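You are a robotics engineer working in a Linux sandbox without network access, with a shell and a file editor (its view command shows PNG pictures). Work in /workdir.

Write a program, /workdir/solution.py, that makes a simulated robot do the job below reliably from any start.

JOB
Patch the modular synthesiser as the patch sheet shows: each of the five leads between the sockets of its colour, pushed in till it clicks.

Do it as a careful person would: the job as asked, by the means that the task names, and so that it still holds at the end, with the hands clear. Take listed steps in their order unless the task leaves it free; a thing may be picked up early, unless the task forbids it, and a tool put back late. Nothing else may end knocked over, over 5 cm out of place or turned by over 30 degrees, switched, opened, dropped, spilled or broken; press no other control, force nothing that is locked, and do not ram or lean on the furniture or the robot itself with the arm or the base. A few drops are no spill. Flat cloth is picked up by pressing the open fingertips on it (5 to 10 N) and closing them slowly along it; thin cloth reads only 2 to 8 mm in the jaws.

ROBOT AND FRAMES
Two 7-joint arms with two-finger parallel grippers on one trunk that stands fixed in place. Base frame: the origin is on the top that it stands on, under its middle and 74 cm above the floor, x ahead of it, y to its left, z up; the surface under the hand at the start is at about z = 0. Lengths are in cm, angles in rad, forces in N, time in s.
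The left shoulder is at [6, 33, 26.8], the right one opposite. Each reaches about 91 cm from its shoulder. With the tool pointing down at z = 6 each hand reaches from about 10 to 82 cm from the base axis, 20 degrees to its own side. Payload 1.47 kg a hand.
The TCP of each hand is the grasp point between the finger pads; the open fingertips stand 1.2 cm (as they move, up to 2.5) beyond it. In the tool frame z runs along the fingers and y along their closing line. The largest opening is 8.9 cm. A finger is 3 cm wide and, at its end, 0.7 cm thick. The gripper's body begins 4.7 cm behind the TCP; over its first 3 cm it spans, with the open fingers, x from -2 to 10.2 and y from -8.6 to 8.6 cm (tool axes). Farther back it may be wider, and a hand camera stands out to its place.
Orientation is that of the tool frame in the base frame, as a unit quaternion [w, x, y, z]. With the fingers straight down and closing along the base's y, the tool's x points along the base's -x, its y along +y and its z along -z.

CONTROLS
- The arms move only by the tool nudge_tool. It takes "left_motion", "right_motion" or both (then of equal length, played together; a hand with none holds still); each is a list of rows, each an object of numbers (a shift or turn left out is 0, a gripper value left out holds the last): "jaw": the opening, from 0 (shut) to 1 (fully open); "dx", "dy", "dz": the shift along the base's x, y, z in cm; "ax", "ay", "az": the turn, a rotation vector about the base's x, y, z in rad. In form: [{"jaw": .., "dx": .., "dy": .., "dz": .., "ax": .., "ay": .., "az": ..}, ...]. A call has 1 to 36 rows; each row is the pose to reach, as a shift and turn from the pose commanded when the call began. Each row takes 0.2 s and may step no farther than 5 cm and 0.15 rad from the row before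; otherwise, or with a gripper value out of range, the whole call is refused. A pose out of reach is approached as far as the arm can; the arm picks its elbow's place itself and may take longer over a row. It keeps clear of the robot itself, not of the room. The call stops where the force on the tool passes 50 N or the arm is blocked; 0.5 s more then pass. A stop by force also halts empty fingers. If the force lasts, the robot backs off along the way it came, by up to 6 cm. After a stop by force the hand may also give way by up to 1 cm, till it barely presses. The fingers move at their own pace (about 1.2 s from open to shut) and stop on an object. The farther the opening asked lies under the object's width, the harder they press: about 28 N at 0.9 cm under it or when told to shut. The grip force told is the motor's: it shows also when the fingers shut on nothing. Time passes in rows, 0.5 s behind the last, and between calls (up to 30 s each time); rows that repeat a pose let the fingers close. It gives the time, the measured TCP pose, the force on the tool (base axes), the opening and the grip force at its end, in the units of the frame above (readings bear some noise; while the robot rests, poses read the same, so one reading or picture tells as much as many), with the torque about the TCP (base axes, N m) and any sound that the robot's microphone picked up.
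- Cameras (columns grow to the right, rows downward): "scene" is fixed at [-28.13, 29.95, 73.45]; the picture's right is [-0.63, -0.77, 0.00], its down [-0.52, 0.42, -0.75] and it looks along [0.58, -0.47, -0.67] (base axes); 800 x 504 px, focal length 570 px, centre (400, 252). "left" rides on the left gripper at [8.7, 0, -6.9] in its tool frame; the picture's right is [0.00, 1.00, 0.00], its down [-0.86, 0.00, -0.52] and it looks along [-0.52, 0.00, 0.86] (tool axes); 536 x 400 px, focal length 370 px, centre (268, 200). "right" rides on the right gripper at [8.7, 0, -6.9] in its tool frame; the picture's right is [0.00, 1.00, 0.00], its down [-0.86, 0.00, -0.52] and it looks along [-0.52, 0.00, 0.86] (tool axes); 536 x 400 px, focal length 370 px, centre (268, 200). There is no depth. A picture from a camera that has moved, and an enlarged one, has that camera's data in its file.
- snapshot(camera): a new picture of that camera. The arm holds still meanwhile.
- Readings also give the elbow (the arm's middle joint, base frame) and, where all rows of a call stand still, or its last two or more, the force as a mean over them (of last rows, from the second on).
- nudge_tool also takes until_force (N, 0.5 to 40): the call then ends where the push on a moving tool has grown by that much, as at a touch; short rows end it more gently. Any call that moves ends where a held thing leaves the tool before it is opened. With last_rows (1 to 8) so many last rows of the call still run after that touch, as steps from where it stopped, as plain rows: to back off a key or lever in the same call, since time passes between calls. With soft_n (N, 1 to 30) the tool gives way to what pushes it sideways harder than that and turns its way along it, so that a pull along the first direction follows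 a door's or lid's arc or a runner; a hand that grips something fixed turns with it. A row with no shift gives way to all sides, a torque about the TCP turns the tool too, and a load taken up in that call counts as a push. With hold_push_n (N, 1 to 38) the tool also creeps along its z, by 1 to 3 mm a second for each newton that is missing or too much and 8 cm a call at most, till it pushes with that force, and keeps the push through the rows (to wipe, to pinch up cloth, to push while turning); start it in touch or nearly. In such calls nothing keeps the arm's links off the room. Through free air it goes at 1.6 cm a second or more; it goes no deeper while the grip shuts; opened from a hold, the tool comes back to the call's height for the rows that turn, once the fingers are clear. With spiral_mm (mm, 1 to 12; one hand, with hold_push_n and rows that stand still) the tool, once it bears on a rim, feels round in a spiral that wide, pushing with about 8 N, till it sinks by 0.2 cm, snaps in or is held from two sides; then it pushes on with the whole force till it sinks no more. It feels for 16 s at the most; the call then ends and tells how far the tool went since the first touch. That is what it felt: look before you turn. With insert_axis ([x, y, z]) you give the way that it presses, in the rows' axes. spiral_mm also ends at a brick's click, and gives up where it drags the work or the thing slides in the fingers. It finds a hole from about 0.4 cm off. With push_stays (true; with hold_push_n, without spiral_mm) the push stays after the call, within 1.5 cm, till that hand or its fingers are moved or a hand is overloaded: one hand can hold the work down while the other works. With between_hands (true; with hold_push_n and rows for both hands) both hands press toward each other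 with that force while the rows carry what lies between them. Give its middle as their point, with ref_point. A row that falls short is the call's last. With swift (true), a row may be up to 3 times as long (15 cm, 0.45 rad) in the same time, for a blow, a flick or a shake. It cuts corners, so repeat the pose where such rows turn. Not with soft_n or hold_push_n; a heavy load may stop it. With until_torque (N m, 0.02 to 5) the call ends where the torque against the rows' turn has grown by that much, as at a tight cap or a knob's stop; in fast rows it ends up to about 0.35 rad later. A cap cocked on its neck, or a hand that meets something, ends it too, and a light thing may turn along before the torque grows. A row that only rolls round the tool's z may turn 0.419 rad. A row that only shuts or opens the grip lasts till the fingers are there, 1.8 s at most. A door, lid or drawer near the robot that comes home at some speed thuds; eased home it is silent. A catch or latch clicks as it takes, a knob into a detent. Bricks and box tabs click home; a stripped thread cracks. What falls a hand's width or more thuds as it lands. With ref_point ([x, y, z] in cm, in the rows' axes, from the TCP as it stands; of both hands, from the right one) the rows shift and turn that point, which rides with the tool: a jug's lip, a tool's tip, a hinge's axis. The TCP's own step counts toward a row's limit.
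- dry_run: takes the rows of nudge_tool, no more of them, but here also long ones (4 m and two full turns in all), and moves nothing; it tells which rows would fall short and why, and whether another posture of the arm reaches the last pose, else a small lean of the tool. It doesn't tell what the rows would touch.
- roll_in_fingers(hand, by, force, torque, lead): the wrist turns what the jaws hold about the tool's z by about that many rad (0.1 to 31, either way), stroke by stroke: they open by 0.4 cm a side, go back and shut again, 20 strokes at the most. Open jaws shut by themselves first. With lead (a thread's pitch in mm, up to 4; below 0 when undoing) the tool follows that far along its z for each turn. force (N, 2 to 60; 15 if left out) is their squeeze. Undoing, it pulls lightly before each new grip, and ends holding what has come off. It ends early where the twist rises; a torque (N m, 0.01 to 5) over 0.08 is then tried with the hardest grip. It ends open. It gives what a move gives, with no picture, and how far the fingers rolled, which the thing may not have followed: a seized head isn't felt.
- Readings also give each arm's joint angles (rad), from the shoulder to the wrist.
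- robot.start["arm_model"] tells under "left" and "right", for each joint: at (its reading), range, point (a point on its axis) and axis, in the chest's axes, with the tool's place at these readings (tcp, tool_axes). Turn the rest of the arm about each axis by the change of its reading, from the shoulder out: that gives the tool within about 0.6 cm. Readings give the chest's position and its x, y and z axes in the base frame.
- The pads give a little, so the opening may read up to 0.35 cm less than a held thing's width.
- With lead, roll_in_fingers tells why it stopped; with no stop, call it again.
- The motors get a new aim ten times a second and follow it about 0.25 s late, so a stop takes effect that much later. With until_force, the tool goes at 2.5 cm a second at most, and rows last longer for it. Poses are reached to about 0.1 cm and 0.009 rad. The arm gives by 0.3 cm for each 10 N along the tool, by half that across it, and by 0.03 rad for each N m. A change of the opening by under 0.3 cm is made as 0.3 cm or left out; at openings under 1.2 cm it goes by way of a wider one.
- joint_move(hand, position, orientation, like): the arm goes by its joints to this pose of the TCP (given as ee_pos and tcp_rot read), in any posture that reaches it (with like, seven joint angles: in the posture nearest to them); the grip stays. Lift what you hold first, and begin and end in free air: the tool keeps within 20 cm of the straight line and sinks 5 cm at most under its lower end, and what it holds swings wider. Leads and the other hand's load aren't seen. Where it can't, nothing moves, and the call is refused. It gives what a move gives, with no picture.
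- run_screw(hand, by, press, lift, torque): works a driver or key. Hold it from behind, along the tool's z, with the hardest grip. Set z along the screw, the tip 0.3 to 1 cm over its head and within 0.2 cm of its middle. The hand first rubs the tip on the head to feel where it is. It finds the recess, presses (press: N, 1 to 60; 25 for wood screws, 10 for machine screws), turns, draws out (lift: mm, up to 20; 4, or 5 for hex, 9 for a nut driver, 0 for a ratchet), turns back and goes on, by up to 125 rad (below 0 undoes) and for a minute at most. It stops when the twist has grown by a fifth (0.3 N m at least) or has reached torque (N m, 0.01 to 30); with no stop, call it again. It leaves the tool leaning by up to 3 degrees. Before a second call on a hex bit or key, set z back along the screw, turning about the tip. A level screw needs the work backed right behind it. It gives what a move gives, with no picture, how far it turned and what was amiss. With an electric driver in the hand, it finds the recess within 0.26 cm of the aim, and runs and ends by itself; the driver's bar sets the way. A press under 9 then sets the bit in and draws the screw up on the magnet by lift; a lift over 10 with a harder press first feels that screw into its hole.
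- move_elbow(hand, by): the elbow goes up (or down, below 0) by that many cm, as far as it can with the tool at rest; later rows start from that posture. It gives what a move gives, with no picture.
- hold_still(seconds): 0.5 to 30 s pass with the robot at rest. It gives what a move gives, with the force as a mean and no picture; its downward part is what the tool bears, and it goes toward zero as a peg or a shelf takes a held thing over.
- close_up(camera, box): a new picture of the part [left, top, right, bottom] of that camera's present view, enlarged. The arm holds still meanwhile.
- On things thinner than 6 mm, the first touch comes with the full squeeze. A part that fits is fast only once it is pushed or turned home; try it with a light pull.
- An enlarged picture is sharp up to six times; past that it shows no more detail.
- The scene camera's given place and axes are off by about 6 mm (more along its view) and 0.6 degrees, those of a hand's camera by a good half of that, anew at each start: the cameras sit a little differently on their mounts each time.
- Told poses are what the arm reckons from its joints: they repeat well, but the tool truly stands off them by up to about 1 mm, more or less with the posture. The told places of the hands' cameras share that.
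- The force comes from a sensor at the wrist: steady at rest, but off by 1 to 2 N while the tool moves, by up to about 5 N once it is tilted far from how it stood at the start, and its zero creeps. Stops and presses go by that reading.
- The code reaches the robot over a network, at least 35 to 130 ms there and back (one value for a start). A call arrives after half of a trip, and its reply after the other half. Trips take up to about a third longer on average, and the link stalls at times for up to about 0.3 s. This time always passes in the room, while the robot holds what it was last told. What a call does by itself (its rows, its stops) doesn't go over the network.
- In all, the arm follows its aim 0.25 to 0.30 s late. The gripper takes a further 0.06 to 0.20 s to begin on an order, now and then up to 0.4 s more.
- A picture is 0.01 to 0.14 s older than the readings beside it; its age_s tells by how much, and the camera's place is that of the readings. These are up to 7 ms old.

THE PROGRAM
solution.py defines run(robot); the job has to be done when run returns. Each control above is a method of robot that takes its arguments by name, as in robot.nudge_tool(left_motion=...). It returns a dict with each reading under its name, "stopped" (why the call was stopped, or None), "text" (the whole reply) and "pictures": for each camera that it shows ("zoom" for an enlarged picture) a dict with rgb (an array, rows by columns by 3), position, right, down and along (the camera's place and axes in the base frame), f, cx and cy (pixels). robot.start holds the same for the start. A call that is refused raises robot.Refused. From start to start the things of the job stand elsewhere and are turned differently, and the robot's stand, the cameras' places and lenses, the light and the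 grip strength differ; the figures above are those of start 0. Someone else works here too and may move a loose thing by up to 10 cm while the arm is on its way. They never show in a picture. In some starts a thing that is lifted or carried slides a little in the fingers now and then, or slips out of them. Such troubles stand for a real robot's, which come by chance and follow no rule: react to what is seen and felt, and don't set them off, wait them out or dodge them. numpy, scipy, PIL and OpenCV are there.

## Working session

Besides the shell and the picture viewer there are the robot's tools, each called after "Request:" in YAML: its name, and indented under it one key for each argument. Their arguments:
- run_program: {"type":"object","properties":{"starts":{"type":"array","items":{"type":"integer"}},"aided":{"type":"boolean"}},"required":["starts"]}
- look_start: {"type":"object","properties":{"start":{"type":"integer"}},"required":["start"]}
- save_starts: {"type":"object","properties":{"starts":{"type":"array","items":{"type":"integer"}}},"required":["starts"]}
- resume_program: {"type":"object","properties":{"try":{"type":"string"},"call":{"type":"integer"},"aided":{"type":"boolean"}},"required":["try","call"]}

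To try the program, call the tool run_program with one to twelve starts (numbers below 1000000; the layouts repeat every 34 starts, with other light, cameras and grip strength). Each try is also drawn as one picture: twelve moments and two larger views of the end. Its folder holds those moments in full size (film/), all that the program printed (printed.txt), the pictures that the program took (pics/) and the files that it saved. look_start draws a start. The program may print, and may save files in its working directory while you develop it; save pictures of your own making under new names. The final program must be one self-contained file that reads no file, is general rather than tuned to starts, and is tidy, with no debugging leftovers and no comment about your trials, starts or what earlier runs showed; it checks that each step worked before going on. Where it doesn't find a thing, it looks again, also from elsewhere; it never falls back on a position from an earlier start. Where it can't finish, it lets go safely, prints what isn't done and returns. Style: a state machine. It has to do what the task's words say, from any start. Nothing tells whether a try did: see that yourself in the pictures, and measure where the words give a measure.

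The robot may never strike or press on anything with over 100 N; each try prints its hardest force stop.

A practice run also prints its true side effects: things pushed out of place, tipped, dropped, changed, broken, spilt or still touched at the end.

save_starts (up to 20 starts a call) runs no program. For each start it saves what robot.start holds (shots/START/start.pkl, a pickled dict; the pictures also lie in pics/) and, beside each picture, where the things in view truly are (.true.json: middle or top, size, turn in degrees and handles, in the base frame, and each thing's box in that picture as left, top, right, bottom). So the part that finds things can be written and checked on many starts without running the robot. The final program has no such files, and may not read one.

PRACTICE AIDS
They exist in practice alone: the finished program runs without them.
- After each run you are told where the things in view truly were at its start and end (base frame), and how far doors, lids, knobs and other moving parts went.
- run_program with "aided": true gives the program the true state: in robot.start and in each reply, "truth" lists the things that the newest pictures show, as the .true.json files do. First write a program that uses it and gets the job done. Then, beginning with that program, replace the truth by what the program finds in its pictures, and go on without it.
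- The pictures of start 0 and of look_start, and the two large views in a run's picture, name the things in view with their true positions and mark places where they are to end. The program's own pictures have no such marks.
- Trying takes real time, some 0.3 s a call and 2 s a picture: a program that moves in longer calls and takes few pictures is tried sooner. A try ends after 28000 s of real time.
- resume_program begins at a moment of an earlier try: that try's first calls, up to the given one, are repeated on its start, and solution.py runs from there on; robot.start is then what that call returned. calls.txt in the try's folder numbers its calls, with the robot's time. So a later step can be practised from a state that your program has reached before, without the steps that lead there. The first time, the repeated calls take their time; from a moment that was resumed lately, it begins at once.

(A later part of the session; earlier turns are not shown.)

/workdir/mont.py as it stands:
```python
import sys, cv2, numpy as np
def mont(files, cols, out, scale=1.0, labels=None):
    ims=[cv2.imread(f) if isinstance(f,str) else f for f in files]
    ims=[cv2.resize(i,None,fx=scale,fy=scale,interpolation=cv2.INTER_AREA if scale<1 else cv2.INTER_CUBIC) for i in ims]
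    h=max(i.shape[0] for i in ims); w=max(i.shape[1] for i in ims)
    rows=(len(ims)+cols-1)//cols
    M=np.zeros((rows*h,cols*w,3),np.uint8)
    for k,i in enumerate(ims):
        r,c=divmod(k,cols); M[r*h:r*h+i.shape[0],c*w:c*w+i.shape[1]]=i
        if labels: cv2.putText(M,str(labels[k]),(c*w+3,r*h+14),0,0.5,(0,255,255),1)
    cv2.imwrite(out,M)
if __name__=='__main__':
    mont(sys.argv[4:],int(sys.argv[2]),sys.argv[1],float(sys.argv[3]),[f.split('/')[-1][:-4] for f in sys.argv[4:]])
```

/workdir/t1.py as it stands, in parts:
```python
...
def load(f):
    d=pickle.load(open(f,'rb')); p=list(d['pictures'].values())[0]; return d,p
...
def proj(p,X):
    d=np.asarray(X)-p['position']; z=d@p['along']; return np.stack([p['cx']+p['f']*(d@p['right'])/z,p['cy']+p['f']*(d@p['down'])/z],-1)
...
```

View /workdir/tmp/m.png

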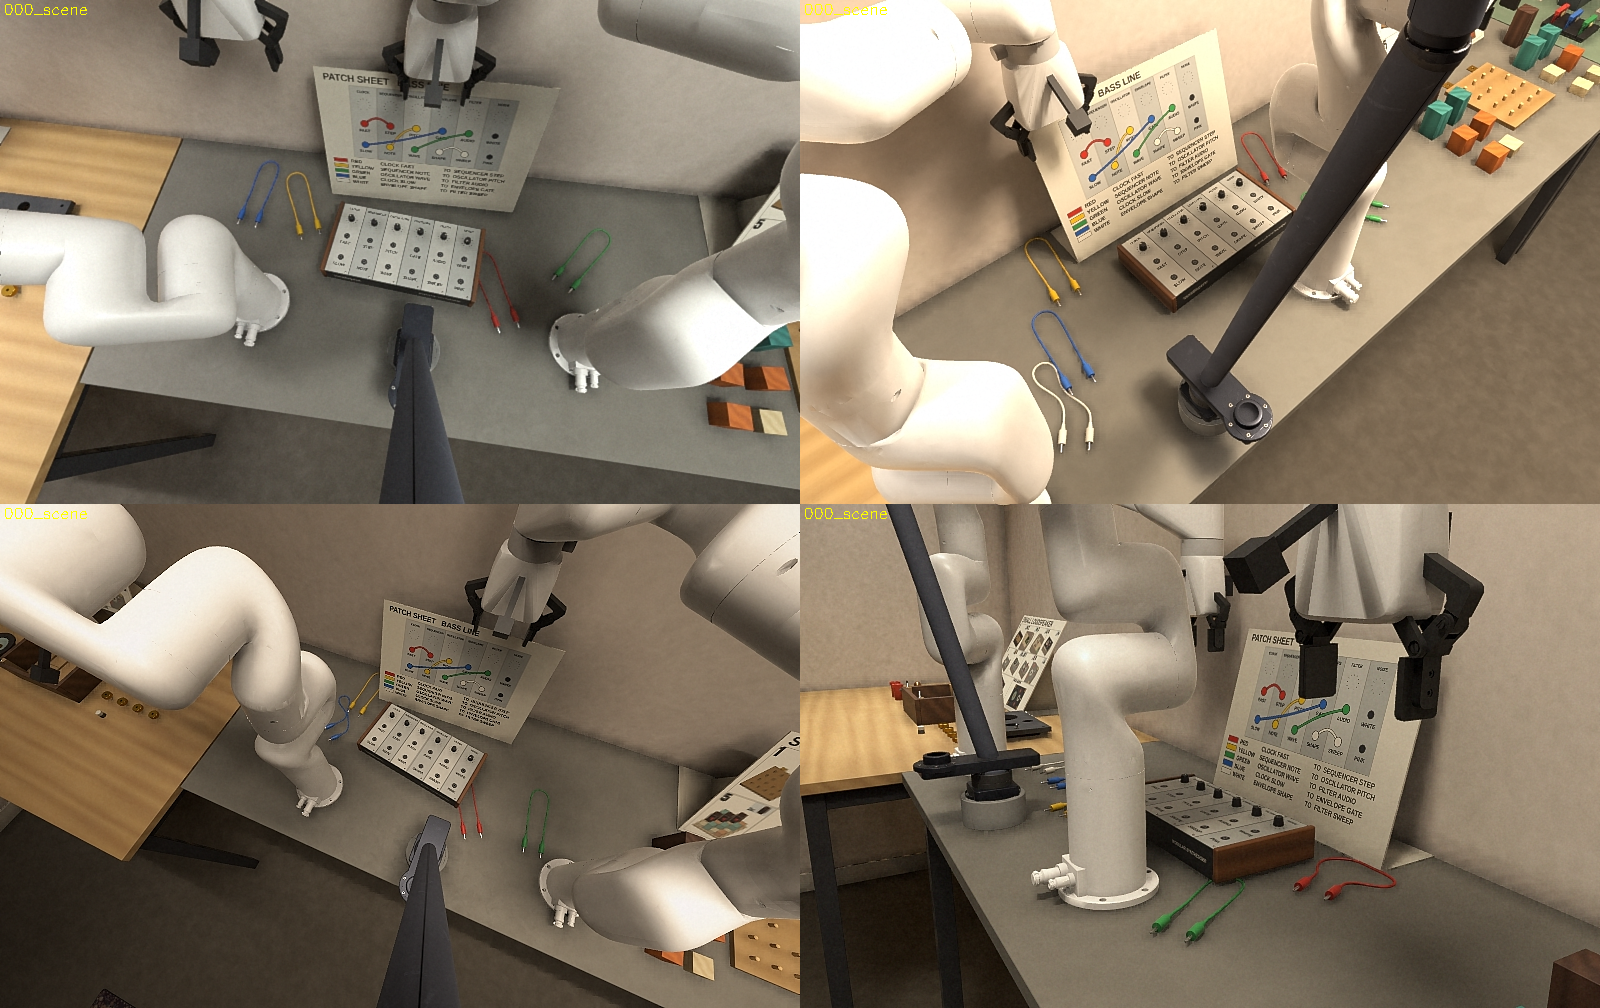

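```bash
mkdir -p /workdir/src && cd /workdir/src && cat > a_geom.py <<'EOF'
"""Patch the modular synthesiser as its patch sheet shows.

A plug lies flat but has to go in upright, so both hands work on each lead.
The holder picks one plug up by its pin and lifts it till the other one hangs
free.  The inserter takes the hanging plug and pushes it home, then takes the
held plug over and pushes that one home too.

Lengths are in cm, forces in N and angles in degrees (joint angles in rad).
A pose is [x, y, z, azimuth of the hand's camera, tilt, roll].
"""
import itertools

import cv2
import numpy as np
from scipy import ndimage
from scipy.optimize import least_squares
from scipy.spatial.transform import Rotation

HANDS = ("left", "right")
OTHER = {"left": "right", "right": "left"}
SIDE = {"left": 1, "right": -1}
COLOURS = ("red", "yellow", "green", "blue", "white")
UP = np.array([0.0, 0.0, 1.0])

# The gripper.
OPENING = 8.89
FINGER_REACH = 2.54
FINGER_HALF = 1.5

# A plug, measured along its axis from the front face of its barrel.
PIN_LENGTH, PIN_RADIUS = 1.4, 0.175
BARREL_LENGTH, BARREL_RADIUS = 2.2, 0.625
GUARD_LENGTH, CORD_RADIUS = 1.0, 0.2

# The synthesiser, in its own frame (x to the rear, y to the left).
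CASE_HALF = np.array([8.2, 16.0])
PANEL_Z, SOCKET_Z, KNOB_Z = 4.55, 4.8, 6.4
SOCKETS = np.array([(x, 12.5 - 5 * c) for x in (0.45, -4.4) for c in range(6)])
KNOBS = np.array([(4.4, 12.5 - 5 * c) for c in range(6)])


class Trouble(Exception):
    """A step did not work out."""


# ----------------------------------------------------------------- geometry

def unit(v):
    return np.asarray(v, float) / np.linalg.norm(v)


def heading(azimuth):
    a = np.radians(azimuth)
    return np.array([np.cos(a), np.sin(a), 0.0])


def azimuth_of(v):
    return np.degrees(np.arctan2(v[1], v[0]))


def wrap(angle):
    return (angle + 180.0) % 360.0 - 180.0


def turn(rotvec):
    return cv2.Rodrigues(np.asarray(rotvec, float))[0]


def rotvec_of(matrix):
    return cv2.Rodrigues(np.ascontiguousarray(matrix))[0].ravel()


def axes_of(pose):
    """The tool's axes.  At no tilt it points down; tilt > 0 lowers the camera."""
    azimuth, tilt, roll = np.radians(pose[3:])
    return (turn([0, 0, azimuth - np.pi]) @ turn([0, -tilt, 0]) @ turn([roll, 0, 0])
            * [-1, 1, -1])


def angles_of(axes, near=0.0):
    yaw, pitch, roll = Rotation.from_matrix(axes * [-1, 1, -1]).as_euler("ZYX", degrees=True)
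    return np.array([near + wrap(yaw + 180 - near), -pitch, roll])


def pose_at(point, azimuth, tilt=0.0, roll=0.0, ref=(0, 0, 0)):
    """The pose that puts the tool's point `ref` at `point`."""
    pose = np.r_[point, azimuth, tilt, roll].astype(float)
    pose[:3] -= axes_of(pose) @ ref
    return pose


def shifted(pose, shift):
    return pose + np.r_[shift, 0, 0, 0]


def to_base(pose, local):
    return pose[:3] + np.asarray(local) @ axes_of(pose).T


def to_tool(pose, point):
    return (np.asarray(point) - pose[:3]) @ axes_of(pose)


class Frame:
    """The place and turn of a thing that stands on the table."""

    def __init__(self, x, y, yaw):
        self.origin, self.yaw = np.array([x, y, 0.0]), yaw
        self.axes = turn([0, 0, np.radians(yaw)])

    def to_base(self, xy, z=0.0):
        return self.origin + np.asarray(xy) @ self.axes[:, :2].T + z * UP

    def to_local(self, points):
        return (np.asarray(points) - self.origin) @ self.axes


# --------------------------------------------------------------- kinematics

# Balls that cover an arm when it stands straight up: the number of joints
# that carry the ball, its place from the shoulder, and its radius.
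ARM_BALLS = np.array([
    (0, 0, 0, -24, 5.2), (0, 0, 0, -19, 5.0), (0, 0, 0, -14, 5.0), (0, 0, 0, -9, 5.0),
    (1, 0, 0, -5, 6.0), (1, 0, 4, 0, 6.0), (1, 0, -4, 0, 6.0),
    (2, 0, 3, 8, 6.0), (2, 0, -3, 8, 6.0), (2, 0, 0, 15, 6.0),
    (3, 1, 0, 22, 6.0), (3, 5.2, 3.5, 29.3, 5.5), (3, 5.2, -3.5, 29.3, 5.5),
    (4, 1, 0, 35, 6.5), (4, -2.5, 0, 42, 5.2),
    (5, -2.5, 0, 49, 4.8), (5, -2.5, 0, 56, 5.6), (5, -2.5, 2.5, 63.6, 4.8),
    (5, -2.5, -2.5, 63.6, 4.8),
    (6, -10.1, 0, 64, 5.0), (6, -10.1, 0, 69.5, 4.6)])
# Balls that cover the hand: place in the tool frame, radius, share of the opening.
HAND_BALLS = np.array([
    (0, 0, -14, 4.3, 0), (0, 0, -10, 4.0, 0), (0, 2.6, -7, 2.4, 0), (0, -2.6, -7, 2.4, 0),
    (6.2, 0, -10.2, 1.4, 0), (9.0, 0, -7.3, 2.3, 0),
    (0, 3.4, -4, 1.6, 0.36), (0, -3.4, -4, 1.6, -0.36),
    (0, 0.9, -1.2, 1.6, 0.5), (0, -0.9, -1.2, 1.6, -0.5),
    (0.8, 0.3, 1.6, 0.75, 0.5), (0.8, -0.3, 1.6, 0.75, -0.5),
    (-0.8, 0.3, 1.6, 0.75, 0.5), (-0.8, -0.3, 1.6, 0.75, -0.5)])
RADII = np.r_[ARM_BALLS[:, 4], HAND_BALLS[:, 3]]
TRUNK = slice(0, 10)
MOVING = slice(10, None)
FOREHAND = slice(len(ARM_BALLS) - 4, None)
FINGERS = slice(len(RADII) - 6, None)


class Chain:
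    """The kinematics of one arm, solved the way its controller does."""

    def __init__(self, model, chest):
        self.low, self.high = np.array(model["range"]).T
        self._set(np.array(model["point"]) + chest, np.array(model["axis"]),
                  np.array(model["tcp"]) + chest, np.array(model["tool_axes"]).T)
        tcp, axes, points, joint_axes, _, _ = self.forward(-np.array(model["at"]))
        self._set(points, joint_axes, tcp, axes)
        self.shoulder = points[0]

    def _set(self, points, joint_axes, tcp, axes):
        self.points, self.tcp, self.axes = points, tcp, axes
        self.joint_axes = joint_axes / np.linalg.norm(joint_axes, axis=1)[:, None]
        self.cross = np.array([np.cross(np.eye(3), a) for a in self.joint_axes])
        self.cross2 = self.cross @ self.cross

    def forward(self, q):
        steps = (np.eye(3) + np.sin(q)[:, None, None] * self.cross
                 + (1 - np.cos(q))[:, None, None] * self.cross2)
        turns, shifts = np.empty((8, 3, 3)), np.zeros((8, 3))
        turns[0] = np.eye(3)
        points = np.empty((7, 3))
        for i in range(7):
            points[i] = turns[i] @ self.points[i] + shifts[i]
            turns[i + 1] = turns[i] @ steps[i]
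            shifts[i + 1] = points[i] - turns[i + 1] @ self.points[i]
        joint_axes = np.einsum("nij,nj->ni", turns[:7], self.joint_axes)
        return (turns[7] @ self.tcp + shifts[7], turns[7] @ self.axes,
                points, joint_axes, turns, shifts)

    def solve(self, pose, q, rounds=25):
        """The joint angles near q that reach the pose, or None."""
        goal = axes_of(pose)
        for _ in range(rounds):
            tcp, axes, points, a, _, _ = self.forward(q)
            error = np.r_[(pose[:3] - tcp) / 30, rotvec_of(goal @ axes.T)]
            if np.abs(error).max() < 2e-3:
                return q
            lever = (tcp - points) / 30
            jacobian = np.vstack([(a[:, [1, 2, 0]] * lever[:, [2, 0, 1]]
                                   - a[:, [2, 0, 1]] * lever[:, [1, 2, 0]]).T, a.T])
            error *= min(1, 0.3 / np.linalg.norm(error))
            free = np.ones(7)
            for _ in range(2):
                step = free * (jacobian.T @ np.linalg.solve(
                    (jacobian * free) @ jacobian.T + 1e-4 * np.eye(6), error))
                beyond = (q + step > self.high) | (q + step < self.low)
                if not beyond.any():
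                    break
                free[beyond] = 0
            q = np.clip(q + step, self.low, self.high)
        return None

    def slack(self, q):
        """How far the nearest joint is from its limit."""
        return min((q - self.low).min(), (self.high - q).min())

    def balls(self, q, opening):
        tcp, axes, _, _, turns, shifts = self.forward(q)
        link = ARM_BALLS[:, 0].astype(int)
        arm = np.einsum("nij,nj->ni", turns[link], ARM_BALLS[:, 1:4] + self.shoulder) + shifts[link]
        hand = HAND_BALLS[:, :3] + np.outer(HAND_BALLS[:, 4], [0, opening, 0])
        return np.vstack([arm, tcp + hand @ axes.T])
EOF
cd /workdir && cat > t5.py <<'EOF'
import pickle,sys
exec(open('src/a_geom.py').read())
from t1 import proj
from mont import mont
ims=[]
for s in map(int,sys.argv[1:]):
    d=pickle.load(open(f'shots/{s}/start.pkl','rb')); p=d['pictures']['scene']; im=p['rgb'][...,::-1].copy()
    for h in HANDS:
        c=Chain(d['arm_model'][h],np.array(d['chest position'])); B=c.balls(np.array(d[h+'_joint angles']),8.9)
        for b,r in zip(B,RADII):
            z=(b-p['position'])@p['along']
            if z>12: cv2.circle(im,tuple(map(int,proj(p,b))),int(r*p['f']/z),(0,255,0),1)
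    for z in(8.5,11):
        cv2.polylines(im,[proj(p,np.array([[7,2.5,z],[7,-2.5,z],[-9,-2.5,z],[-9,2.5,z]])).astype(np.int32)],True,(0,0,255),1)
    cv2.polylines(im,[proj(p,np.array([[0,0,0],[0,0,10],[-8,0,40]])).astype(np.int32)],False,(0,255,255),1)
    print(p['position'],[l for l in d['text'].split('\n') if 'head' in l])
    ims.append(im)
mont(ims,2,'tmp/m.png')
EOF
python3 t5.py 0 7 12 24
```

```text
[-28.13  29.95  73.45] []
[-27.07  24.99  86.35] []
[-10.21   2.38  78.02] ['head pan, tilt: [0.391, 1.141]']
[ -24.52 -108.41   37.3 ] []
```

View /workdir/tmp/m.png

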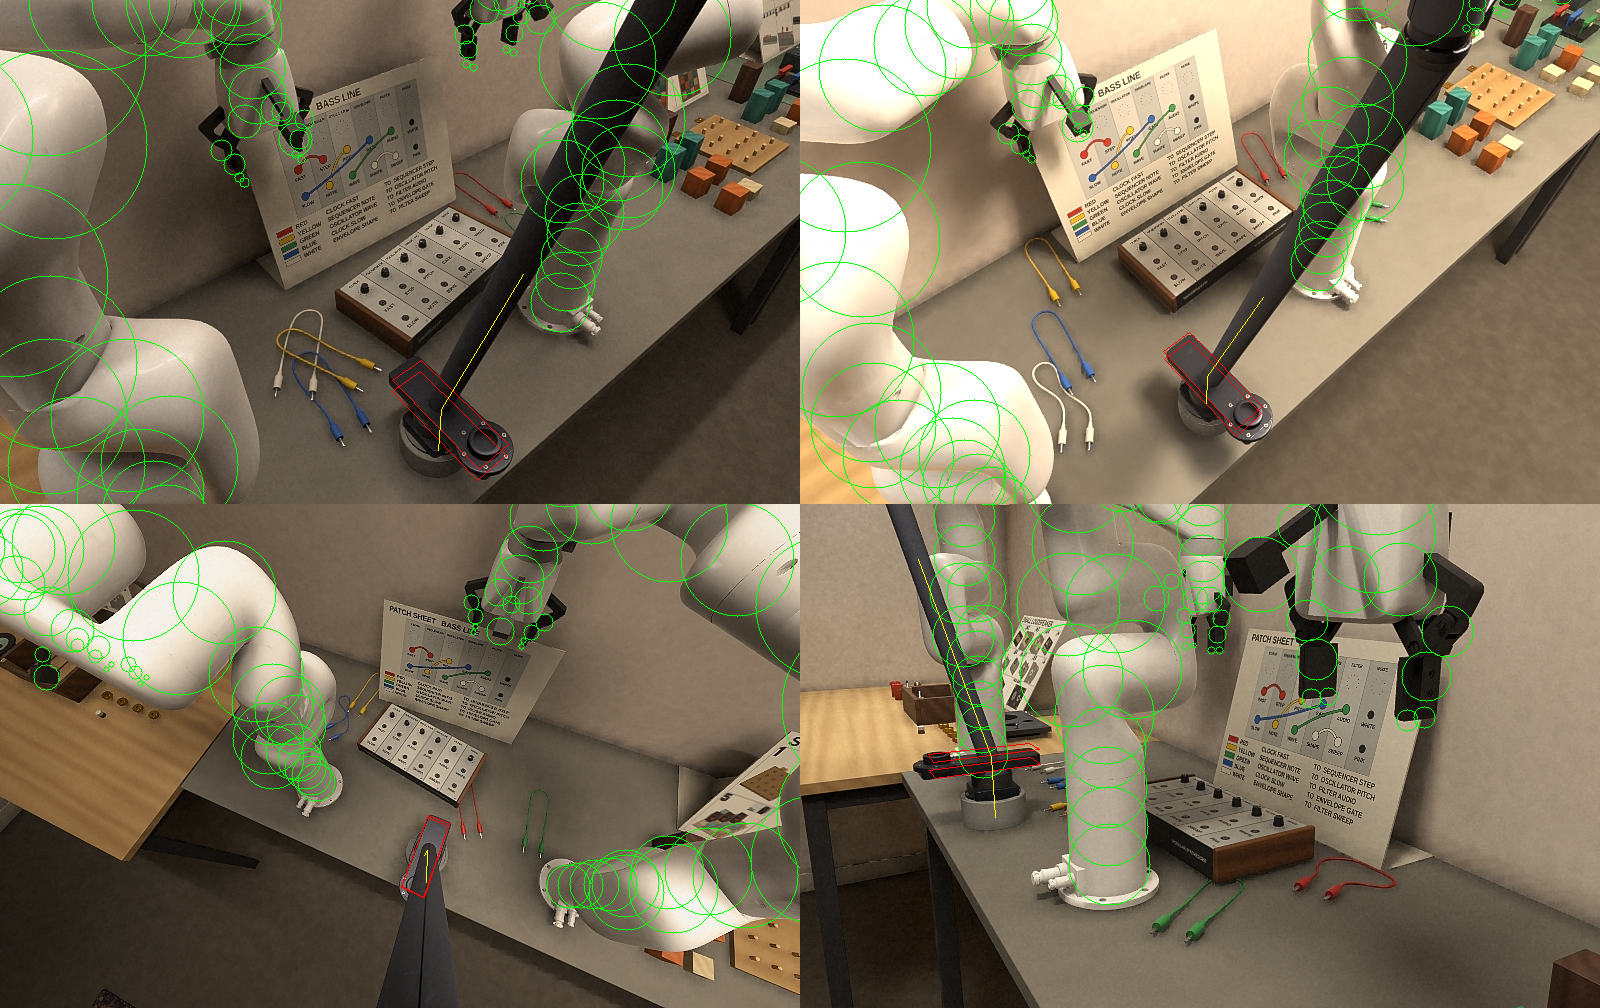

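```bash
cd /workdir && ls runs/004_start5 runs/005_start5 runs/006_start5 | grep png | tr '\n' ' '; python3 mont.py tmp/m.png 3 1 shots/0/pics/000_right.png runs/004_start5/synth0.png runs/004_start5/leads1z.png
```

```text
closed.png film.png leads0.png leads1.png leads1z.png sc.png sheet0.png sheet1.png synth0.png synth0z.png a0.png a1.png a2.png a3.png b0.png b1.png b2.png b3.png b4.png film.png a0.png a1.png a2.png as.png b0.png b1.png b2.png both.png bs.png film.png rel.png 
```

View /workdir/tmp/m.png

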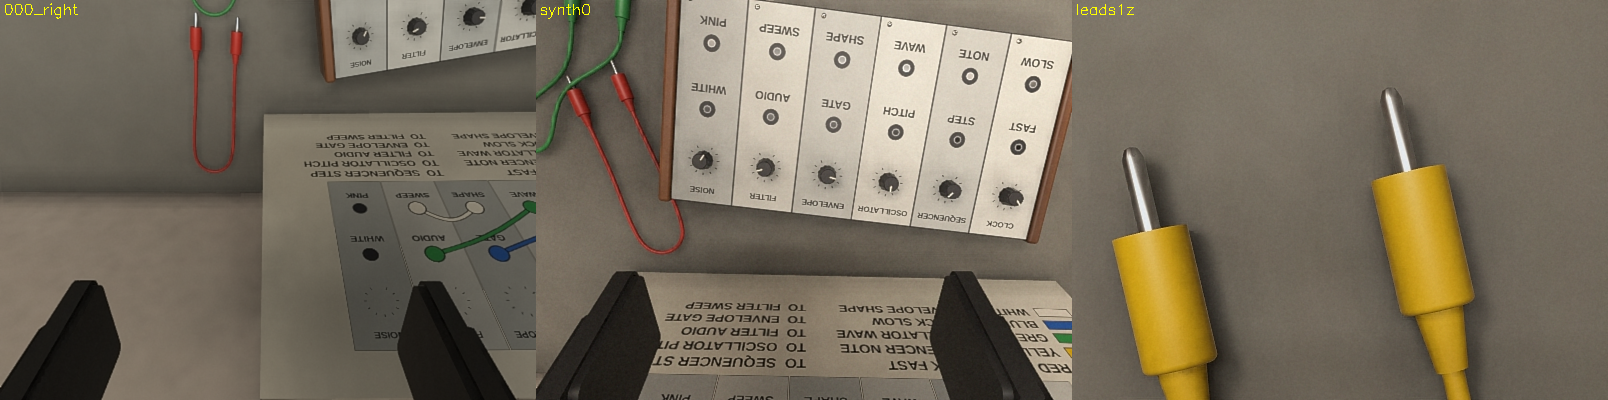

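```bash
cd /workdir/src && python3 - <<'EOF'
s=open('a_geom.py').read()
old=s[s.index("ARM_BALLS = np.array(["):s.index("# Balls that cover the hand")]
new='''ARM_BALLS = np.array([
    (0, 0, 0, -24, 5.2), (0, 0, 0, -19, 5.0), (0, 0, 0, -14, 5.0), (0, 0, 0, -9, 5.2),
    (1, 0, -2, -2, 6.2), (2, 0, 6.5, 0, 5.8), (2, 0, 6, 7, 5.8), (2, 0, 2, 11, 6.0),
    (2, 0, 0, 17, 5.5), (3, 1, 0, 23, 6.0),
    (3, 5.2, 4, 29.3, 5.5), (3, 5.2, -4, 29.3, 5.5), (4, 1, 0, 35, 6.5), (4, -2.5, 0, 42, 5.2),
    (5, -2.5, 0, 49, 4.8), (5, -2.5, 0, 56, 5.8),
    (5, -2.5, 2.5, 63.6, 4.8), (5, -2.5, -2.5, 63.6, 4.8),
    (6, -10.1, 0, 64, 5.0), (6, -10.1, 0, 69.5, 4.6)])
'''
s=s.replace(old,new)
open('a_geom.py','w').write(s)
EOF
cat > b_motion.py <<'EOF'


# ------------------------------------------------------------------- motion

SHEET_HALF, SHEET_DEPTH, SHEET_HEIGHT = 21.0, 10.6, 29.5
SHEET_LEAN = np.radians(18.0)
MAST = np.array([(0, 0, 2, 4.6), (0, 0, 6, 4.0)]
                + [(x, 0, 9.3, 3.0) for x in (5.2, 2, -2, -7)]
                + [(-0.27 * h, 0, 10 + h, 3.0) for h in range(4, 56, 5)]
                + [(-12, 0, 74, 9.0)])


def box_distance(points, low, high):
    beyond = np.maximum(np.asarray(low) - points, points - np.asarray(high))
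    return np.linalg.norm(np.maximum(beyond, 0), axis=-1) + np.minimum(beyond.max(-1), 0)


def ball_distance(a, a_radii, b, b_radii):
    return (np.linalg.norm(a[:, None] - b[None], axis=-1) - a_radii[:, None] - b_radii).min()


class Room:
    """What the arms have to keep clear of."""

    def __init__(self):
        self.synth = None
        self.sheet = None
        self.cord_height = 0.0

    def clearance(self, balls, working):
        """The least gap of one arm.  A working hand may come near its work."""
        points, radii = balls[MOVING], RADII[MOVING]
        gap = ball_distance(points, radii, MAST[:, :3], MAST[:, 3])
        if self.sheet is None:
            tall = np.minimum(box_distance(points, (35, -45, 0), (60, 35, 30)), 44 - points[:, 0])
        else:
            x, y, z = self.sheet.to_local(points).T
            face = z * np.sin(SHEET_LEAN) - x * np.cos(SHEET_LEAN)
            outside = np.maximum(np.c_[face, np.abs(y) - SHEET_HALF, z - SHEET_HEIGHT], 0)
            tall = np.minimum(np.linalg.norm(outside, axis=1), SHEET_DEPTH + 0.5 - x)
        low = points[:, 2] - (0.0 if working else 6.0)
        if self.synth is not None:
            local = self.synth.to_local(points)
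            top = 5.1 if working else max(KNOB_Z, self.cord_height)
            low = np.minimum(low, box_distance(local, np.r_[-CASE_HALF, 0], np.r_[CASE_HALF, top]))
            low = np.minimum(low, box_distance(local, (3.6, -13.4, 0), (5.2, 13.4, KNOB_Z)))
        low = low - radii
        if working:
            low = low[:-6]
        return min(gap, (tall - radii).min(), low.min())


class Arms:
    """Both arms: readings, checked straight moves and routes through free air."""

    def __init__(self, robot, room):
        self.robot, self.room = robot, room
        chest = np.array(robot.start["chest position"])
        self.chain = {h: Chain(robot.start["arm_model"][h], chest) for h in HANDS}
        self.pose = {h: np.array([0, 0, 0, 180.0, 0, 0]) for h in HANDS}
        self.q, self.width, self.force = {}, {}, {}
        self.random = np.random.default_rng(0)
        self._read(robot.start)
        self.home = {h: np.array([27.0, 38 * SIDE[h], 38, 45 * SIDE[h], 0, 0]) for h in HANDS}
        rest = {h: np.array([0, -0.6, 0, 1.9, 0, 1.2, 0]) for h in HANDS}
        self.home_q = {h: self.chain[h].solve(self.home[h], rest[h], 60) for h in HANDS}

    def _read(self, reply):
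        for hand in HANDS:
            w, x, y, z = reply[hand + "_tcp_rot"]
            axes = Rotation.from_quat([x, y, z, w]).as_matrix()
            self.pose[hand] = np.r_[reply[hand + "_ee_pos"], angles_of(axes, self.pose[hand][3])]
            self.q[hand] = np.array(reply[hand + "_joint angles"], float)
            self.width[hand] = reply[hand + "_grip_width"]
            self.force[hand] = np.array(reply[hand + "_wrist_force"], float)

    def call(self, control, **arguments):
        try:
            reply = getattr(self.robot, control)(**arguments)
        except self.robot.Refused as refusal:
            raise Trouble(f"{control} was refused: {refusal}")
        if "left_ee_pos" in reply:
            self._read(reply)
        return reply

    # Foreseeing moves.

    def gap(self, q, working=False, openings=None):
        """The least gap of the given arms to the room, themselves and each other."""
        openings = {**self.width, **(openings or {})}
        balls = {h: self.chain[h].balls(q[h], openings[h]) for h in q}
        gaps = []
        for b in balls.values():
            gaps.append(self.room.clearance(b, working))
            gaps.append(ball_distance(b[FOREHAND], RADII[FOREHAND], b[TRUNK], RADII[TRUNK]))
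        if len(balls) == 2:
            keep = slice(0, -8) if working else slice(None)
            left, right = balls["left"], balls["right"]
            gaps.append(ball_distance(left[keep], RADII[keep], right, RADII))
            gaps.append(ball_distance(left, RADII, right[keep], RADII[keep]))
        return min(gaps)

    def trace(self, starts, goals, q, margin, working=False, openings=None):
        """The joint angles after a straight move, or None where it would not do."""
        q = dict(q)
        margin = min(margin, self.gap(q, working, openings) - 0.1)
        count = max(row_count(starts[h], goals[h], 4.0, 12.0) for h in goals)
        for i in range(1, count + 1):
            for hand in goals:
                q[hand] = self.chain[hand].solve(
                    starts[hand] + (goals[hand] - starts[hand]) * i / count, q[hand])
                if q[hand] is None:
                    return None
            if self.gap(q, working, openings) < margin:
                return None
        return q

    def reach(self, hand, pose):
        """The posture in which one arm, coming from its rest, takes a pose, or None."""
        chain, home = self.chain[hand], self.home[hand]
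        outward = azimuth_of(pose[:3] - chain.shoulder)
        goal = np.r_[pose[:3], outward + wrap(pose[3] - outward), pose[4:]]
        q = self.home_q[hand]
        count = row_count(home, goal, 12.0, 30.0)
        for i in range(1, count + 1):
            q = chain.solve(home + (goal - home) * i / count, q)
            if q is None:
                return None
        return q

    def _routes(self, hand, goal):
        start = self.pose[hand]
        ends = [np.r_[goal[:3], start[3] + wrap(goal[3] - start[3]) + k, goal[4:]]
                for k in (0, 360, -360)]
        outward = azimuth_of(start[:3] - self.chain[hand].shoulder)
        spun = wrap(start[3] - outward) + azimuth_of(goal[:3] - self.chain[hand].shoulder) - outward
        ends = [e for e in ends if abs(e[3] - start[3]) < 380]
        for end in ends:
            yield [end]
        for height in (max(start[2], goal[2]), 28.0, 40.0):
            for end in ends:
                yield [np.r_[start[:2], max(height, start[2]), start[3:]],
                       np.r_[end[:2], max(height, end[2]), end[3:]], end]
        for attempt in range(60):
            end = ends[attempt % len(ends)]
            low = np.array([16, min(start[1], end[1], 25 * SIDE[hand]) - 8, 24])
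            high = np.array([32, max(start[1], end[1], 25 * SIDE[hand]) + 8, 50])
            via = self.random.uniform(low, high)
            before, after = np.r_[via, start[3], 0, 0], np.r_[via, end[3], 0, 0]
            rise = shifted(start, max(0, 16 - start[2]) * UP)
            sink = shifted(end, max(0, 16 - end[2]) * UP)
            share = self.random.uniform()
            yield [rise, before, after, sink, end] if attempt % 4 > 1 else \
                [rise, before + (after - before) * share, sink, end]

    def route(self, hand, goal, margin=1.0, working=False, then=()):
        """Way points to a pose from which the moves `then` are possible too, or None."""
        for points in self._routes(hand, goal):
            spin = np.array([0, 0, 0, points[-1][3] - goal[3], 0, 0])
            here, q = self.pose[hand], self.q
            for i, point in enumerate(points + [p + spin for p in then]):
                close = working or i >= len(points)
                q = self.trace({hand: here}, {hand: point}, q, 0.2 if close else margin, close)
                if q is None:
                    break
                here = point
            else:
                return points
        return None

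    # Moving.

    def travel(self, hand, goal, jaw=None, **options):
        """Bring one hand to a pose by a way that is clear."""
        points = self.route(hand, goal, **options)
        if points is None:
            raise Trouble(f"the {hand} hand has no clear way")
        spin = np.zeros(6)
        for point in points:
            self.move({hand: point + spin}, jaw=jaw, exact_turn=True)

    def move(self, goals, jaw=None, step=4.0, rest=0, exact_turn=False, **options):
        """Move in a straight line.  Tells whether a touch that was felt for ended it."""
        if not exact_turn:
            goals = {h: np.r_[g[:3], self.pose[h][3] + wrap(g[3] - self.pose[h][3]), g[4:]]
                     for h, g in goals.items()}
        starts = {h: self.pose[h].copy() for h in goals}
        count = max(row_count(starts[h], goals[h], step, 7.5) for h in goals)
        shares = list(np.arange(1, count + 1) / count) + [1.0] * rest
        size = 20 if any(abs(goals[h][3] - starts[h][3]) > 150 for h in goals) else 36
        for first in range(0, len(shares), size):
            part = shares[first:first + size]
            motion = {h + "_motion": self.rows(h, [starts[h] + (goals[h] - starts[h]) * s
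                                                   for s in part], jaw) for h in goals}
            reply = self.call("nudge_tool", **motion, **options)
            if reply["stopped"]:
                if "until_force" in options and "left the tool" not in reply["stopped"]:
                    return True
                raise Trouble(reply["stopped"])
        for hand, goal in goals.items():
            if np.linalg.norm(self.pose[hand][:3] - goal[:3]) > 0.7 \
                    or np.abs(wrap(self.pose[hand][3:] - goal[3:])).max() > 4:
                raise Trouble(f"the {hand} hand fell short")
        return False

    def rows(self, hand, poses, jaw=None):
        here = self.pose[hand]
        back = axes_of(here).T
        rows = []
        for pose in poses:
            values = np.r_[pose[:3] - here[:3], rotvec_of(axes_of(pose) @ back)]
            rows.append(dict(zip(("dx", "dy", "dz", "ax", "ay", "az"), map(float, values))))
            if jaw is not None:
                rows[-1]["jaw"] = float(jaw / OPENING)
        return rows

    def grip(self, hand, opening):
        """Set the fingers and tell how far apart they came to rest."""
        self.call("nudge_tool", **{hand + "_motion": [{"jaw": float(opening / OPENING)}] * 3})
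        return self.width[hand]

    def go_home(self, hand, jaw=None):
        """Bring a hand to its rest pose, and its arm to the posture that plans start from."""
        self.travel(hand, self.home[hand], jaw)
        if np.abs(self.q[hand] - self.home_q[hand]).max() > 0.15:
            x, y, z, w = Rotation.from_matrix(axes_of(self.home[hand])).as_quat()
            self.call("joint_move", hand=hand, position=self.home[hand][:3].tolist(),
                      orientation=[w, x, y, z], like=self.home_q[hand].tolist())


def row_count(start, goal, step, angle):
    change = goal - start
    spin = np.hypot(change[3], change[4]) + abs(change[5])
    return max(1, int(np.ceil(max(np.linalg.norm(change[:3]) / step, spin / angle))))
EOF
cd /workdir && cat > t6.py <<'EOF'
import pickle,sys,time
exec(open('src/a_geom.py').read()+open('src/b_motion.py').read())
np.set_printoptions(precision=2,suppress=True,linewidth=160)
class Fake:
    class Refused(Exception): pass
    def __init__(s,n): s.start=pickle.load(open(f'shots/{n}/start.pkl','rb'))
if __name__=='__main__':
  for s in range(34):
    r=Fake(s); a=Arms(r,Room())
    if s==0: print(a.home_q)
    t=time.time(); out=[]
    for h in HANDS:
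        p=a.route(h,a.home[h]); out.append(None if p is None else len(p))
    print(s,a.pose['left'][:3],a.pose['right'][:3],a.q['left'],'%.1f'%a.gap(a.q),out,'%.2f'%(time.time()-t))
EOF
python3 t6.py
```

```text
{'left': array([-0.26, -0.86,  0.01,  2.28,  0.01,  1.72,  0.54]), 'right': array([-0.26, -0.86,  0.01,  2.28,  0.01,  1.72,  0.54])}
0 [39.18 -0.34 28.01] [ 34.42 -40.82  35.4 ] [ 0.67 -0.03  0.12  1.92  0.    1.25 -2.35] -4.3 [1, 1] 0.02
1 [38.09  9.1  36.64] [ 34.63 -18.28  35.05] [ 0.71 -0.26 -0.06  1.91 -0.01  1.49 -2.49] 0.9 [1, 1] 0.03
2 [37.24 38.23 30.78] [39.18  0.67 30.44] [ 1.14 -1.01 -0.8   2.26 -0.66  1.69 -2.6 ] -1.9 [1, 1] 0.03
3 [34.61 30.7  36.58] [39.16  1.92 28.96] [ 1.19 -0.91 -0.62  2.17 -0.48  1.76 -2.46] -3.4 [1, 1] 0.03
4 [38.68 31.6  35.33] [38.17 -8.84 35.17] [ 1.38 -0.93 -0.78  2.1  -0.61  1.76 -2.43] 0.3 [1, 1] 0.02
5 [39.09 24.73 31.73] [38.72 -6.19 33.95] [ 1.42 -0.8  -0.8   2.2  -0.55  1.57 -2.34] -0.6 [1, 1] 0.02
6 [38.27  8.43 33.52] [ 39.94 -23.35  30.77] [ 0.83 -0.25 -0.15  1.99 -0.04  1.4  -2.46] -1.6 [1, 1] 0.03
7 [39.13 -2.47 29.36] [  9.41 -72.9   36.49] [ 0.72  0.02  0.1   1.83 -0.    1.29 -2.32] -2.9 [1, 1] 0.02
8 [34.58 18.38 36.57] [ 36.47 -14.26  35.99] [ 0.76 -0.53 -0.2   2.13 -0.1   1.54 -2.56] 2.6 [1, 1] 0.03
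9 [38.32  8.02 36.65] [ 42.14 -19.13  25.94] [ 0.7  -0.23 -0.04  1.89 -0.01  1.49 -2.48] -6.4 [1, 1] 0.01
10 [43.96 14.43 29.12] [ 41.58 -20.28  28.8 ] [ 0.7  -0.19 -0.23  2.06 -0.04  1.27 -2.65] -4.9 [1, 1] 0.03
11 [36.55 13.99 32.03] [ 40.46 -22.45  28.36] [ 1.07 -0.45 -0.41  2.17 -0.18  1.39 -2.41] -4.0 [1, 1] 0.02
12 [ 6.89 73.06 28.41] [39.1   2.04 36.09] [-1.52 -0.26 -0.02  2.15 -0.01  1.25  1.6 ] -0.1 [1, 1] 0.02
13 [36.45 14.31 35.76] [ 36.79 -13.4   32.99] [ 1.03 -0.44 -0.37  2.06 -0.15  1.49 -2.43] 0.6 [1, 1] 0.02
14 [37.36 11.76 36.6 ] [ 41.31 -20.84  25.84] [ 0.84 -0.34 -0.2   1.98 -0.07  1.49 -2.48] -6.5 [1, 1] 0.02
15 [42.28 25.65 29.07] [38.15 -9.14 26.27] [ 1.25 -0.6  -0.83  2.2  -0.44  1.39 -2.53] -4.7 [1, 3] 0.04
16 [40.42 22.45 26.26] [38.63 -6.23 26.89] [ 1.42 -0.69 -0.89  2.29 -0.53  1.36 -2.36] -6.1 [1, 1] 0.02
17 [37.29 11.88 36.59] [ 40.12 -23.08  29.55] [ 1.09 -0.36 -0.39  1.98 -0.14  1.5  -2.42] -2.8 [1, 1] 0.02
18 [35.98 15.33 36.16] [ 36.47 -14.24  31.17] [ 1.06 -0.48 -0.39  2.07 -0.18  1.52 -2.43] -1.2 [1, 1] 0.02
19 [ 6.97 73.02 35.69] [38.5   7.04 30.26] [-1.52 -0.26 -0.03  1.94 -0.01  1.46  1.6 ] -2.2 [1, 1] 0.03
20 [38.87 -4.45 32.93] [  9.62 -72.9   26.75] [ 0.79  0.07  0.07  1.67 -0.01  1.4  -2.29] 0.1 [1, 1] 0.02
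21 [38.06  9.02 34.5 ] [ 34.83 -17.86  35.24] [ 0.84 -0.27 -0.17  1.98 -0.04  1.42 -2.46] 1.0 [1, 1] 0.02
22 [37.14 12.46 31.29] [ 41.37 -20.73  31.3 ] [ 1.07 -0.4  -0.4   2.15 -0.15  1.36 -2.41] -2.3 [1, 1] 0.02
23 [33.44 20.32 35.15] [38.52 -7.02 34.04] [ 1.1  -0.68 -0.44  2.21 -0.27  1.57 -2.4 ] 0.4 [1, 1] 0.02
24 [39.18  0.95 26.85] [  9.2  -72.93  30.27] [ 0.72 -0.05  0.05  1.98  0.    1.21 -2.38] -5.5 [1, 1] 0.02
25 [38.96 25.01 35.75] [38.72 -6.35 28.59] [ 1.34 -0.72 -0.72  2.08 -0.45  1.63 -2.42] -3.7 [1, 1] 0.02
26 [38.21  8.59 31.26] [ 34.34 -18.86  34.28] [ 0.65 -0.26  0.    2.06  0.    1.33 -2.49] -1.1 [1, 1] 0.02
27 [ 7.07 73.04 36.65] [38.61  6.65 31.76] [-1.49 -0.26 -0.04  1.91 -0.01  1.49  1.61] -0.5 [1, 1] 0.03
28 [38.3   8.18 28.64] [ 40.87 -21.7   30.79] [ 0.73 -0.24 -0.07  2.12 -0.02  1.26 -2.47] -3.8 [1, 1] 0.03
29 [42.71 32.04 26.2 ] [38.12 -9.03 26.08] [ 0.92 -0.53 -0.75  2.29 -0.36  1.27 -2.79] -6.2 [1, 1] 0.02
30 [36.22 28.85 35.29] [39.2   0.98 31.38] [ 1.13 -0.8  -0.62  2.18 -0.43  1.65 -2.51] -0.9 [1, 1] 0.02
31 [37.33 11.98 31.69] [ 40.89 -21.68  32.25] [ 1.06 -0.38 -0.39  2.13 -0.14  1.37 -2.41] -1.9 [1, 1] 0.02
32 [36.74 13.31 30.99] [ 32.06 -22.46  36.62] [ 1.07 -0.43 -0.41  2.18 -0.17  1.36 -2.41] -1.4 [1, 1] 0.03
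33 [39.06 -2.49 30.21] [ 34.73 -45.99  34.4 ] [ 0.72  0.02  0.1   1.8  -0.    1.32 -2.32] -2.1 [1, 1] 0.01
```

```bash
cd /workdir/src && python3 - <<'EOF'
s=open('b_motion.py').read()
old=s[s.index("    def gap(self"):s.index("    def reach(self")]
new='''    def gap(self, q, working=False, openings=None, moving=HANDS):
        """The least gap of the moving arms to the room, themselves and the other arm."""
        openings = {**self.width, **(openings or {})}
        balls = {h: self.chain[h].balls(q[h], openings[h]) for h in q}
        gaps = []
        for hand, b in balls.items():
            if hand in moving:
                gaps.append(self.room.clearance(b, working))
                gaps.append(ball_distance(b[FOREHAND], RADII[FOREHAND], b[TRUNK], RADII[TRUNK]))
        if len(balls) == 2:
            keep = slice(0, -8) if working else slice(None)
            left, right = balls["left"], balls["right"]
            gaps.append(ball_distance(left[keep], RADII[keep], right, RADII))
            gaps.append(ball_distance(left, RADII, right[keep], RADII[keep]))
        return min(gaps)

    def trace(self, starts, goals, q, margin, working=False, openings=None):
        """The joint angles after a straight move, or None where it would not do."""
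        q = dict(q)
        margin = min(margin, self.gap(q, working, openings, goals) - 0.1)
        count = max(row_count(starts[h], goals[h], 4.0, 12.0) for h in goals)
        for i in range(1, count + 1):
            for hand in goals:
                q[hand] = self.chain[hand].solve(
                    starts[hand] + (goals[hand] - starts[hand]) * i / count, q[hand])
                if q[hand] is None:
                    return None
            if self.gap(q, working, openings, goals) < margin:
                return None
        return q

'''
s=s.replace(old,new)
s=s.replace('''        outward = azimuth_of(start[:3] - self.chain[hand].shoulder)
        spun = wrap(start[3] - outward) + azimuth_of(goal[:3] - self.chain[hand].shoulder) - outward
''','')
s=s.replace('''        spin = np.zeros(6)
        for point in points:
            self.move({hand: point + spin}, jaw=jaw, exact_turn=True)
''','''        for point in points:
            self.move({hand: point}, jaw=jaw, exact_turn=True)
''')
open('b_motion.py','w').write(s)
EOF
cat > c_view.py <<'EOF'


# ----------------------------------------------------------------- pictures

CAMERA_IN_TOOL = np.array([8.7, 0.0, -6.9])
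CAMERA_PITCH = 31.0


def camera_pose(target, distance, azimuth, tilt):
    """The pose in which a hand's camera looks at a point from that far."""
    pitch = np.radians(CAMERA_PITCH)
    ahead = CAMERA_IN_TOOL + distance * np.array([-np.sin(pitch), 0, np.cos(pitch)])
    return pose_at(target, azimuth, tilt, ref=ahead)


class View:
    """A picture with its camera.  `mount` corrects the camera's told place and axes."""

    def __init__(self, picture, camera, mount=np.zeros(6)):
        self.rgb = np.asarray(picture["rgb"], np.float32)
        self.camera = camera
        self.f = float(picture["f"])
        self.centre = np.array([picture["cx"], picture["cy"]], float) - 0.5
        self.told_place = np.array(picture["position"], float)
        self.told_axes = np.array([picture[k] for k in ("right", "down", "along")], float).T
        self.correct(mount)

    def correct(self, mount):
        self.place = self.told_place + self.told_axes @ mount[:3]
        self.axes = self.told_axes @ turn(mount[3:])

    def project(self, points):
        local = (np.asarray(points) - self.place) @ self.axes
        return self.centre + self.f * local[..., :2] / np.maximum(local[..., 2:], 1e-3)

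    def ray(self, pixels):
        flat = (np.asarray(pixels, float) - self.centre) / self.f
        return np.concatenate([flat, np.ones_like(flat[..., :1])], -1) @ self.axes.T

    def on_level(self, pixels, z):
        ray = self.ray(pixels)
        return self.place + ray * (z - self.place[2]) / ray[..., 2:]

    def scale(self, point):
        """Pixels for each cm at that point."""
        return self.f / ((np.asarray(point) - self.place) @ self.axes[:, 2])

    def shows(self, points, border=0):
        pixels = self.project(points)
        return ((pixels >= border) & (pixels <= np.array(self.rgb.shape[1::-1]) - 1 - border)).all(-1)

    def sample(self, points, image=None):
        return sample(self.rgb if image is None else image, self.project(points))


def sample(image, pixels):
    """The picture's values at any array of pixel places."""
    pixels = np.asarray(pixels, np.float32)
    flat = pixels.reshape(-1, 2)
    padded = np.concatenate([flat, np.zeros((-len(flat) % 512, 2), np.float32)]).reshape(-1, 512, 2)
    values = cv2.remap(image, padded, None, cv2.INTER_LINEAR, borderMode=cv2.BORDER_REPLICATE)
    return values.reshape(-1, *image.shape[2:])[:len(flat)].reshape(pixels.shape[:-1] + image.shape[2:])
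EOF
cd /workdir && cat > x1.py <<'EOF'

import pickle,time,traceback
np.set_printoptions(precision=2,suppress=True,linewidth=160)
def run(robot):
    log=open('log.txt','w')
    try: go(robot,lambda *a:print(*a,file=log,flush=True))
    except Exception: traceback.print_exc(file=log); print(traceback.format_exc()[-300:])
def go(robot,say):
    room=Room(); a=Arms(robot,room); truth={}
    def snap(h,name,box=None):
        r=a.call('snapshot',camera=h) if box is None else a.call('close_up',camera=h,box=box)
        r['q']=dict(a.q); r['pose']=dict(a.pose); r['width']=dict(a.width); r['hand']=h
        pickle.dump(r,open(name+'.pkl','wb'))
        for t in r['truth']: truth[t['name']]=t
    a.move({h:shifted(a.pose[h],[-8*(a.pose[h][0]>25),0,7]) for h in HANDS})
    for h in HANDS: a.go_home(h); say(h,a.q[h],a.pose[h])
    a.travel('right',camera_pose([23,-7,5],45,0,-22)); snap('right','over')
    say([k for k in truth])
    k1,k6=(np.array(truth[n+' knob']['centre']) for n in('clock','noise'))
    yaw=azimuth_of(k1-k6)-90; c=(k1+k6)/2-4.4*heading(yaw); room.synth=Frame(c[0],c[1],yaw); say(c,yaw)
    for h in('right','left'):
        s=SIDE[h]; n=0
        for az,tilt,dist in((0,-25,24),(90*s,0,24),(-90*s,-5,20),(180,0,30),(-45*s,-31,36)):
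            p=camera_pose(room.synth.to_base((-1,0),4.8),dist,az,tilt)
            try: a.travel(h,p)
            except Trouble as e: say(h,az,e); continue
            snap(h,f'cal_{h}{n}'); n+=1
        try: a.travel(h,camera_pose([42,c[1],16],34,180,28)); snap(h,'sheet_'+h)
        except Trouble as e: say(h,'sheet',e)
        y0=c[1]+s*16
        for i,y in enumerate((y0+s*10,y0+s*30)):
            try: a.travel(h,camera_pose([23,y,0],42,90*s,-25)); snap(h,f'side_{h}{i}')
            except Trouble as e: say(h,'side',e)
        a.go_home(h)
    say(a.call('hold_still',seconds=.5)['time'])
EOF
cat src/a_geom.py src/b_motion.py src/c_view.py x1.py > solution.py
```

```text
(no output)
```

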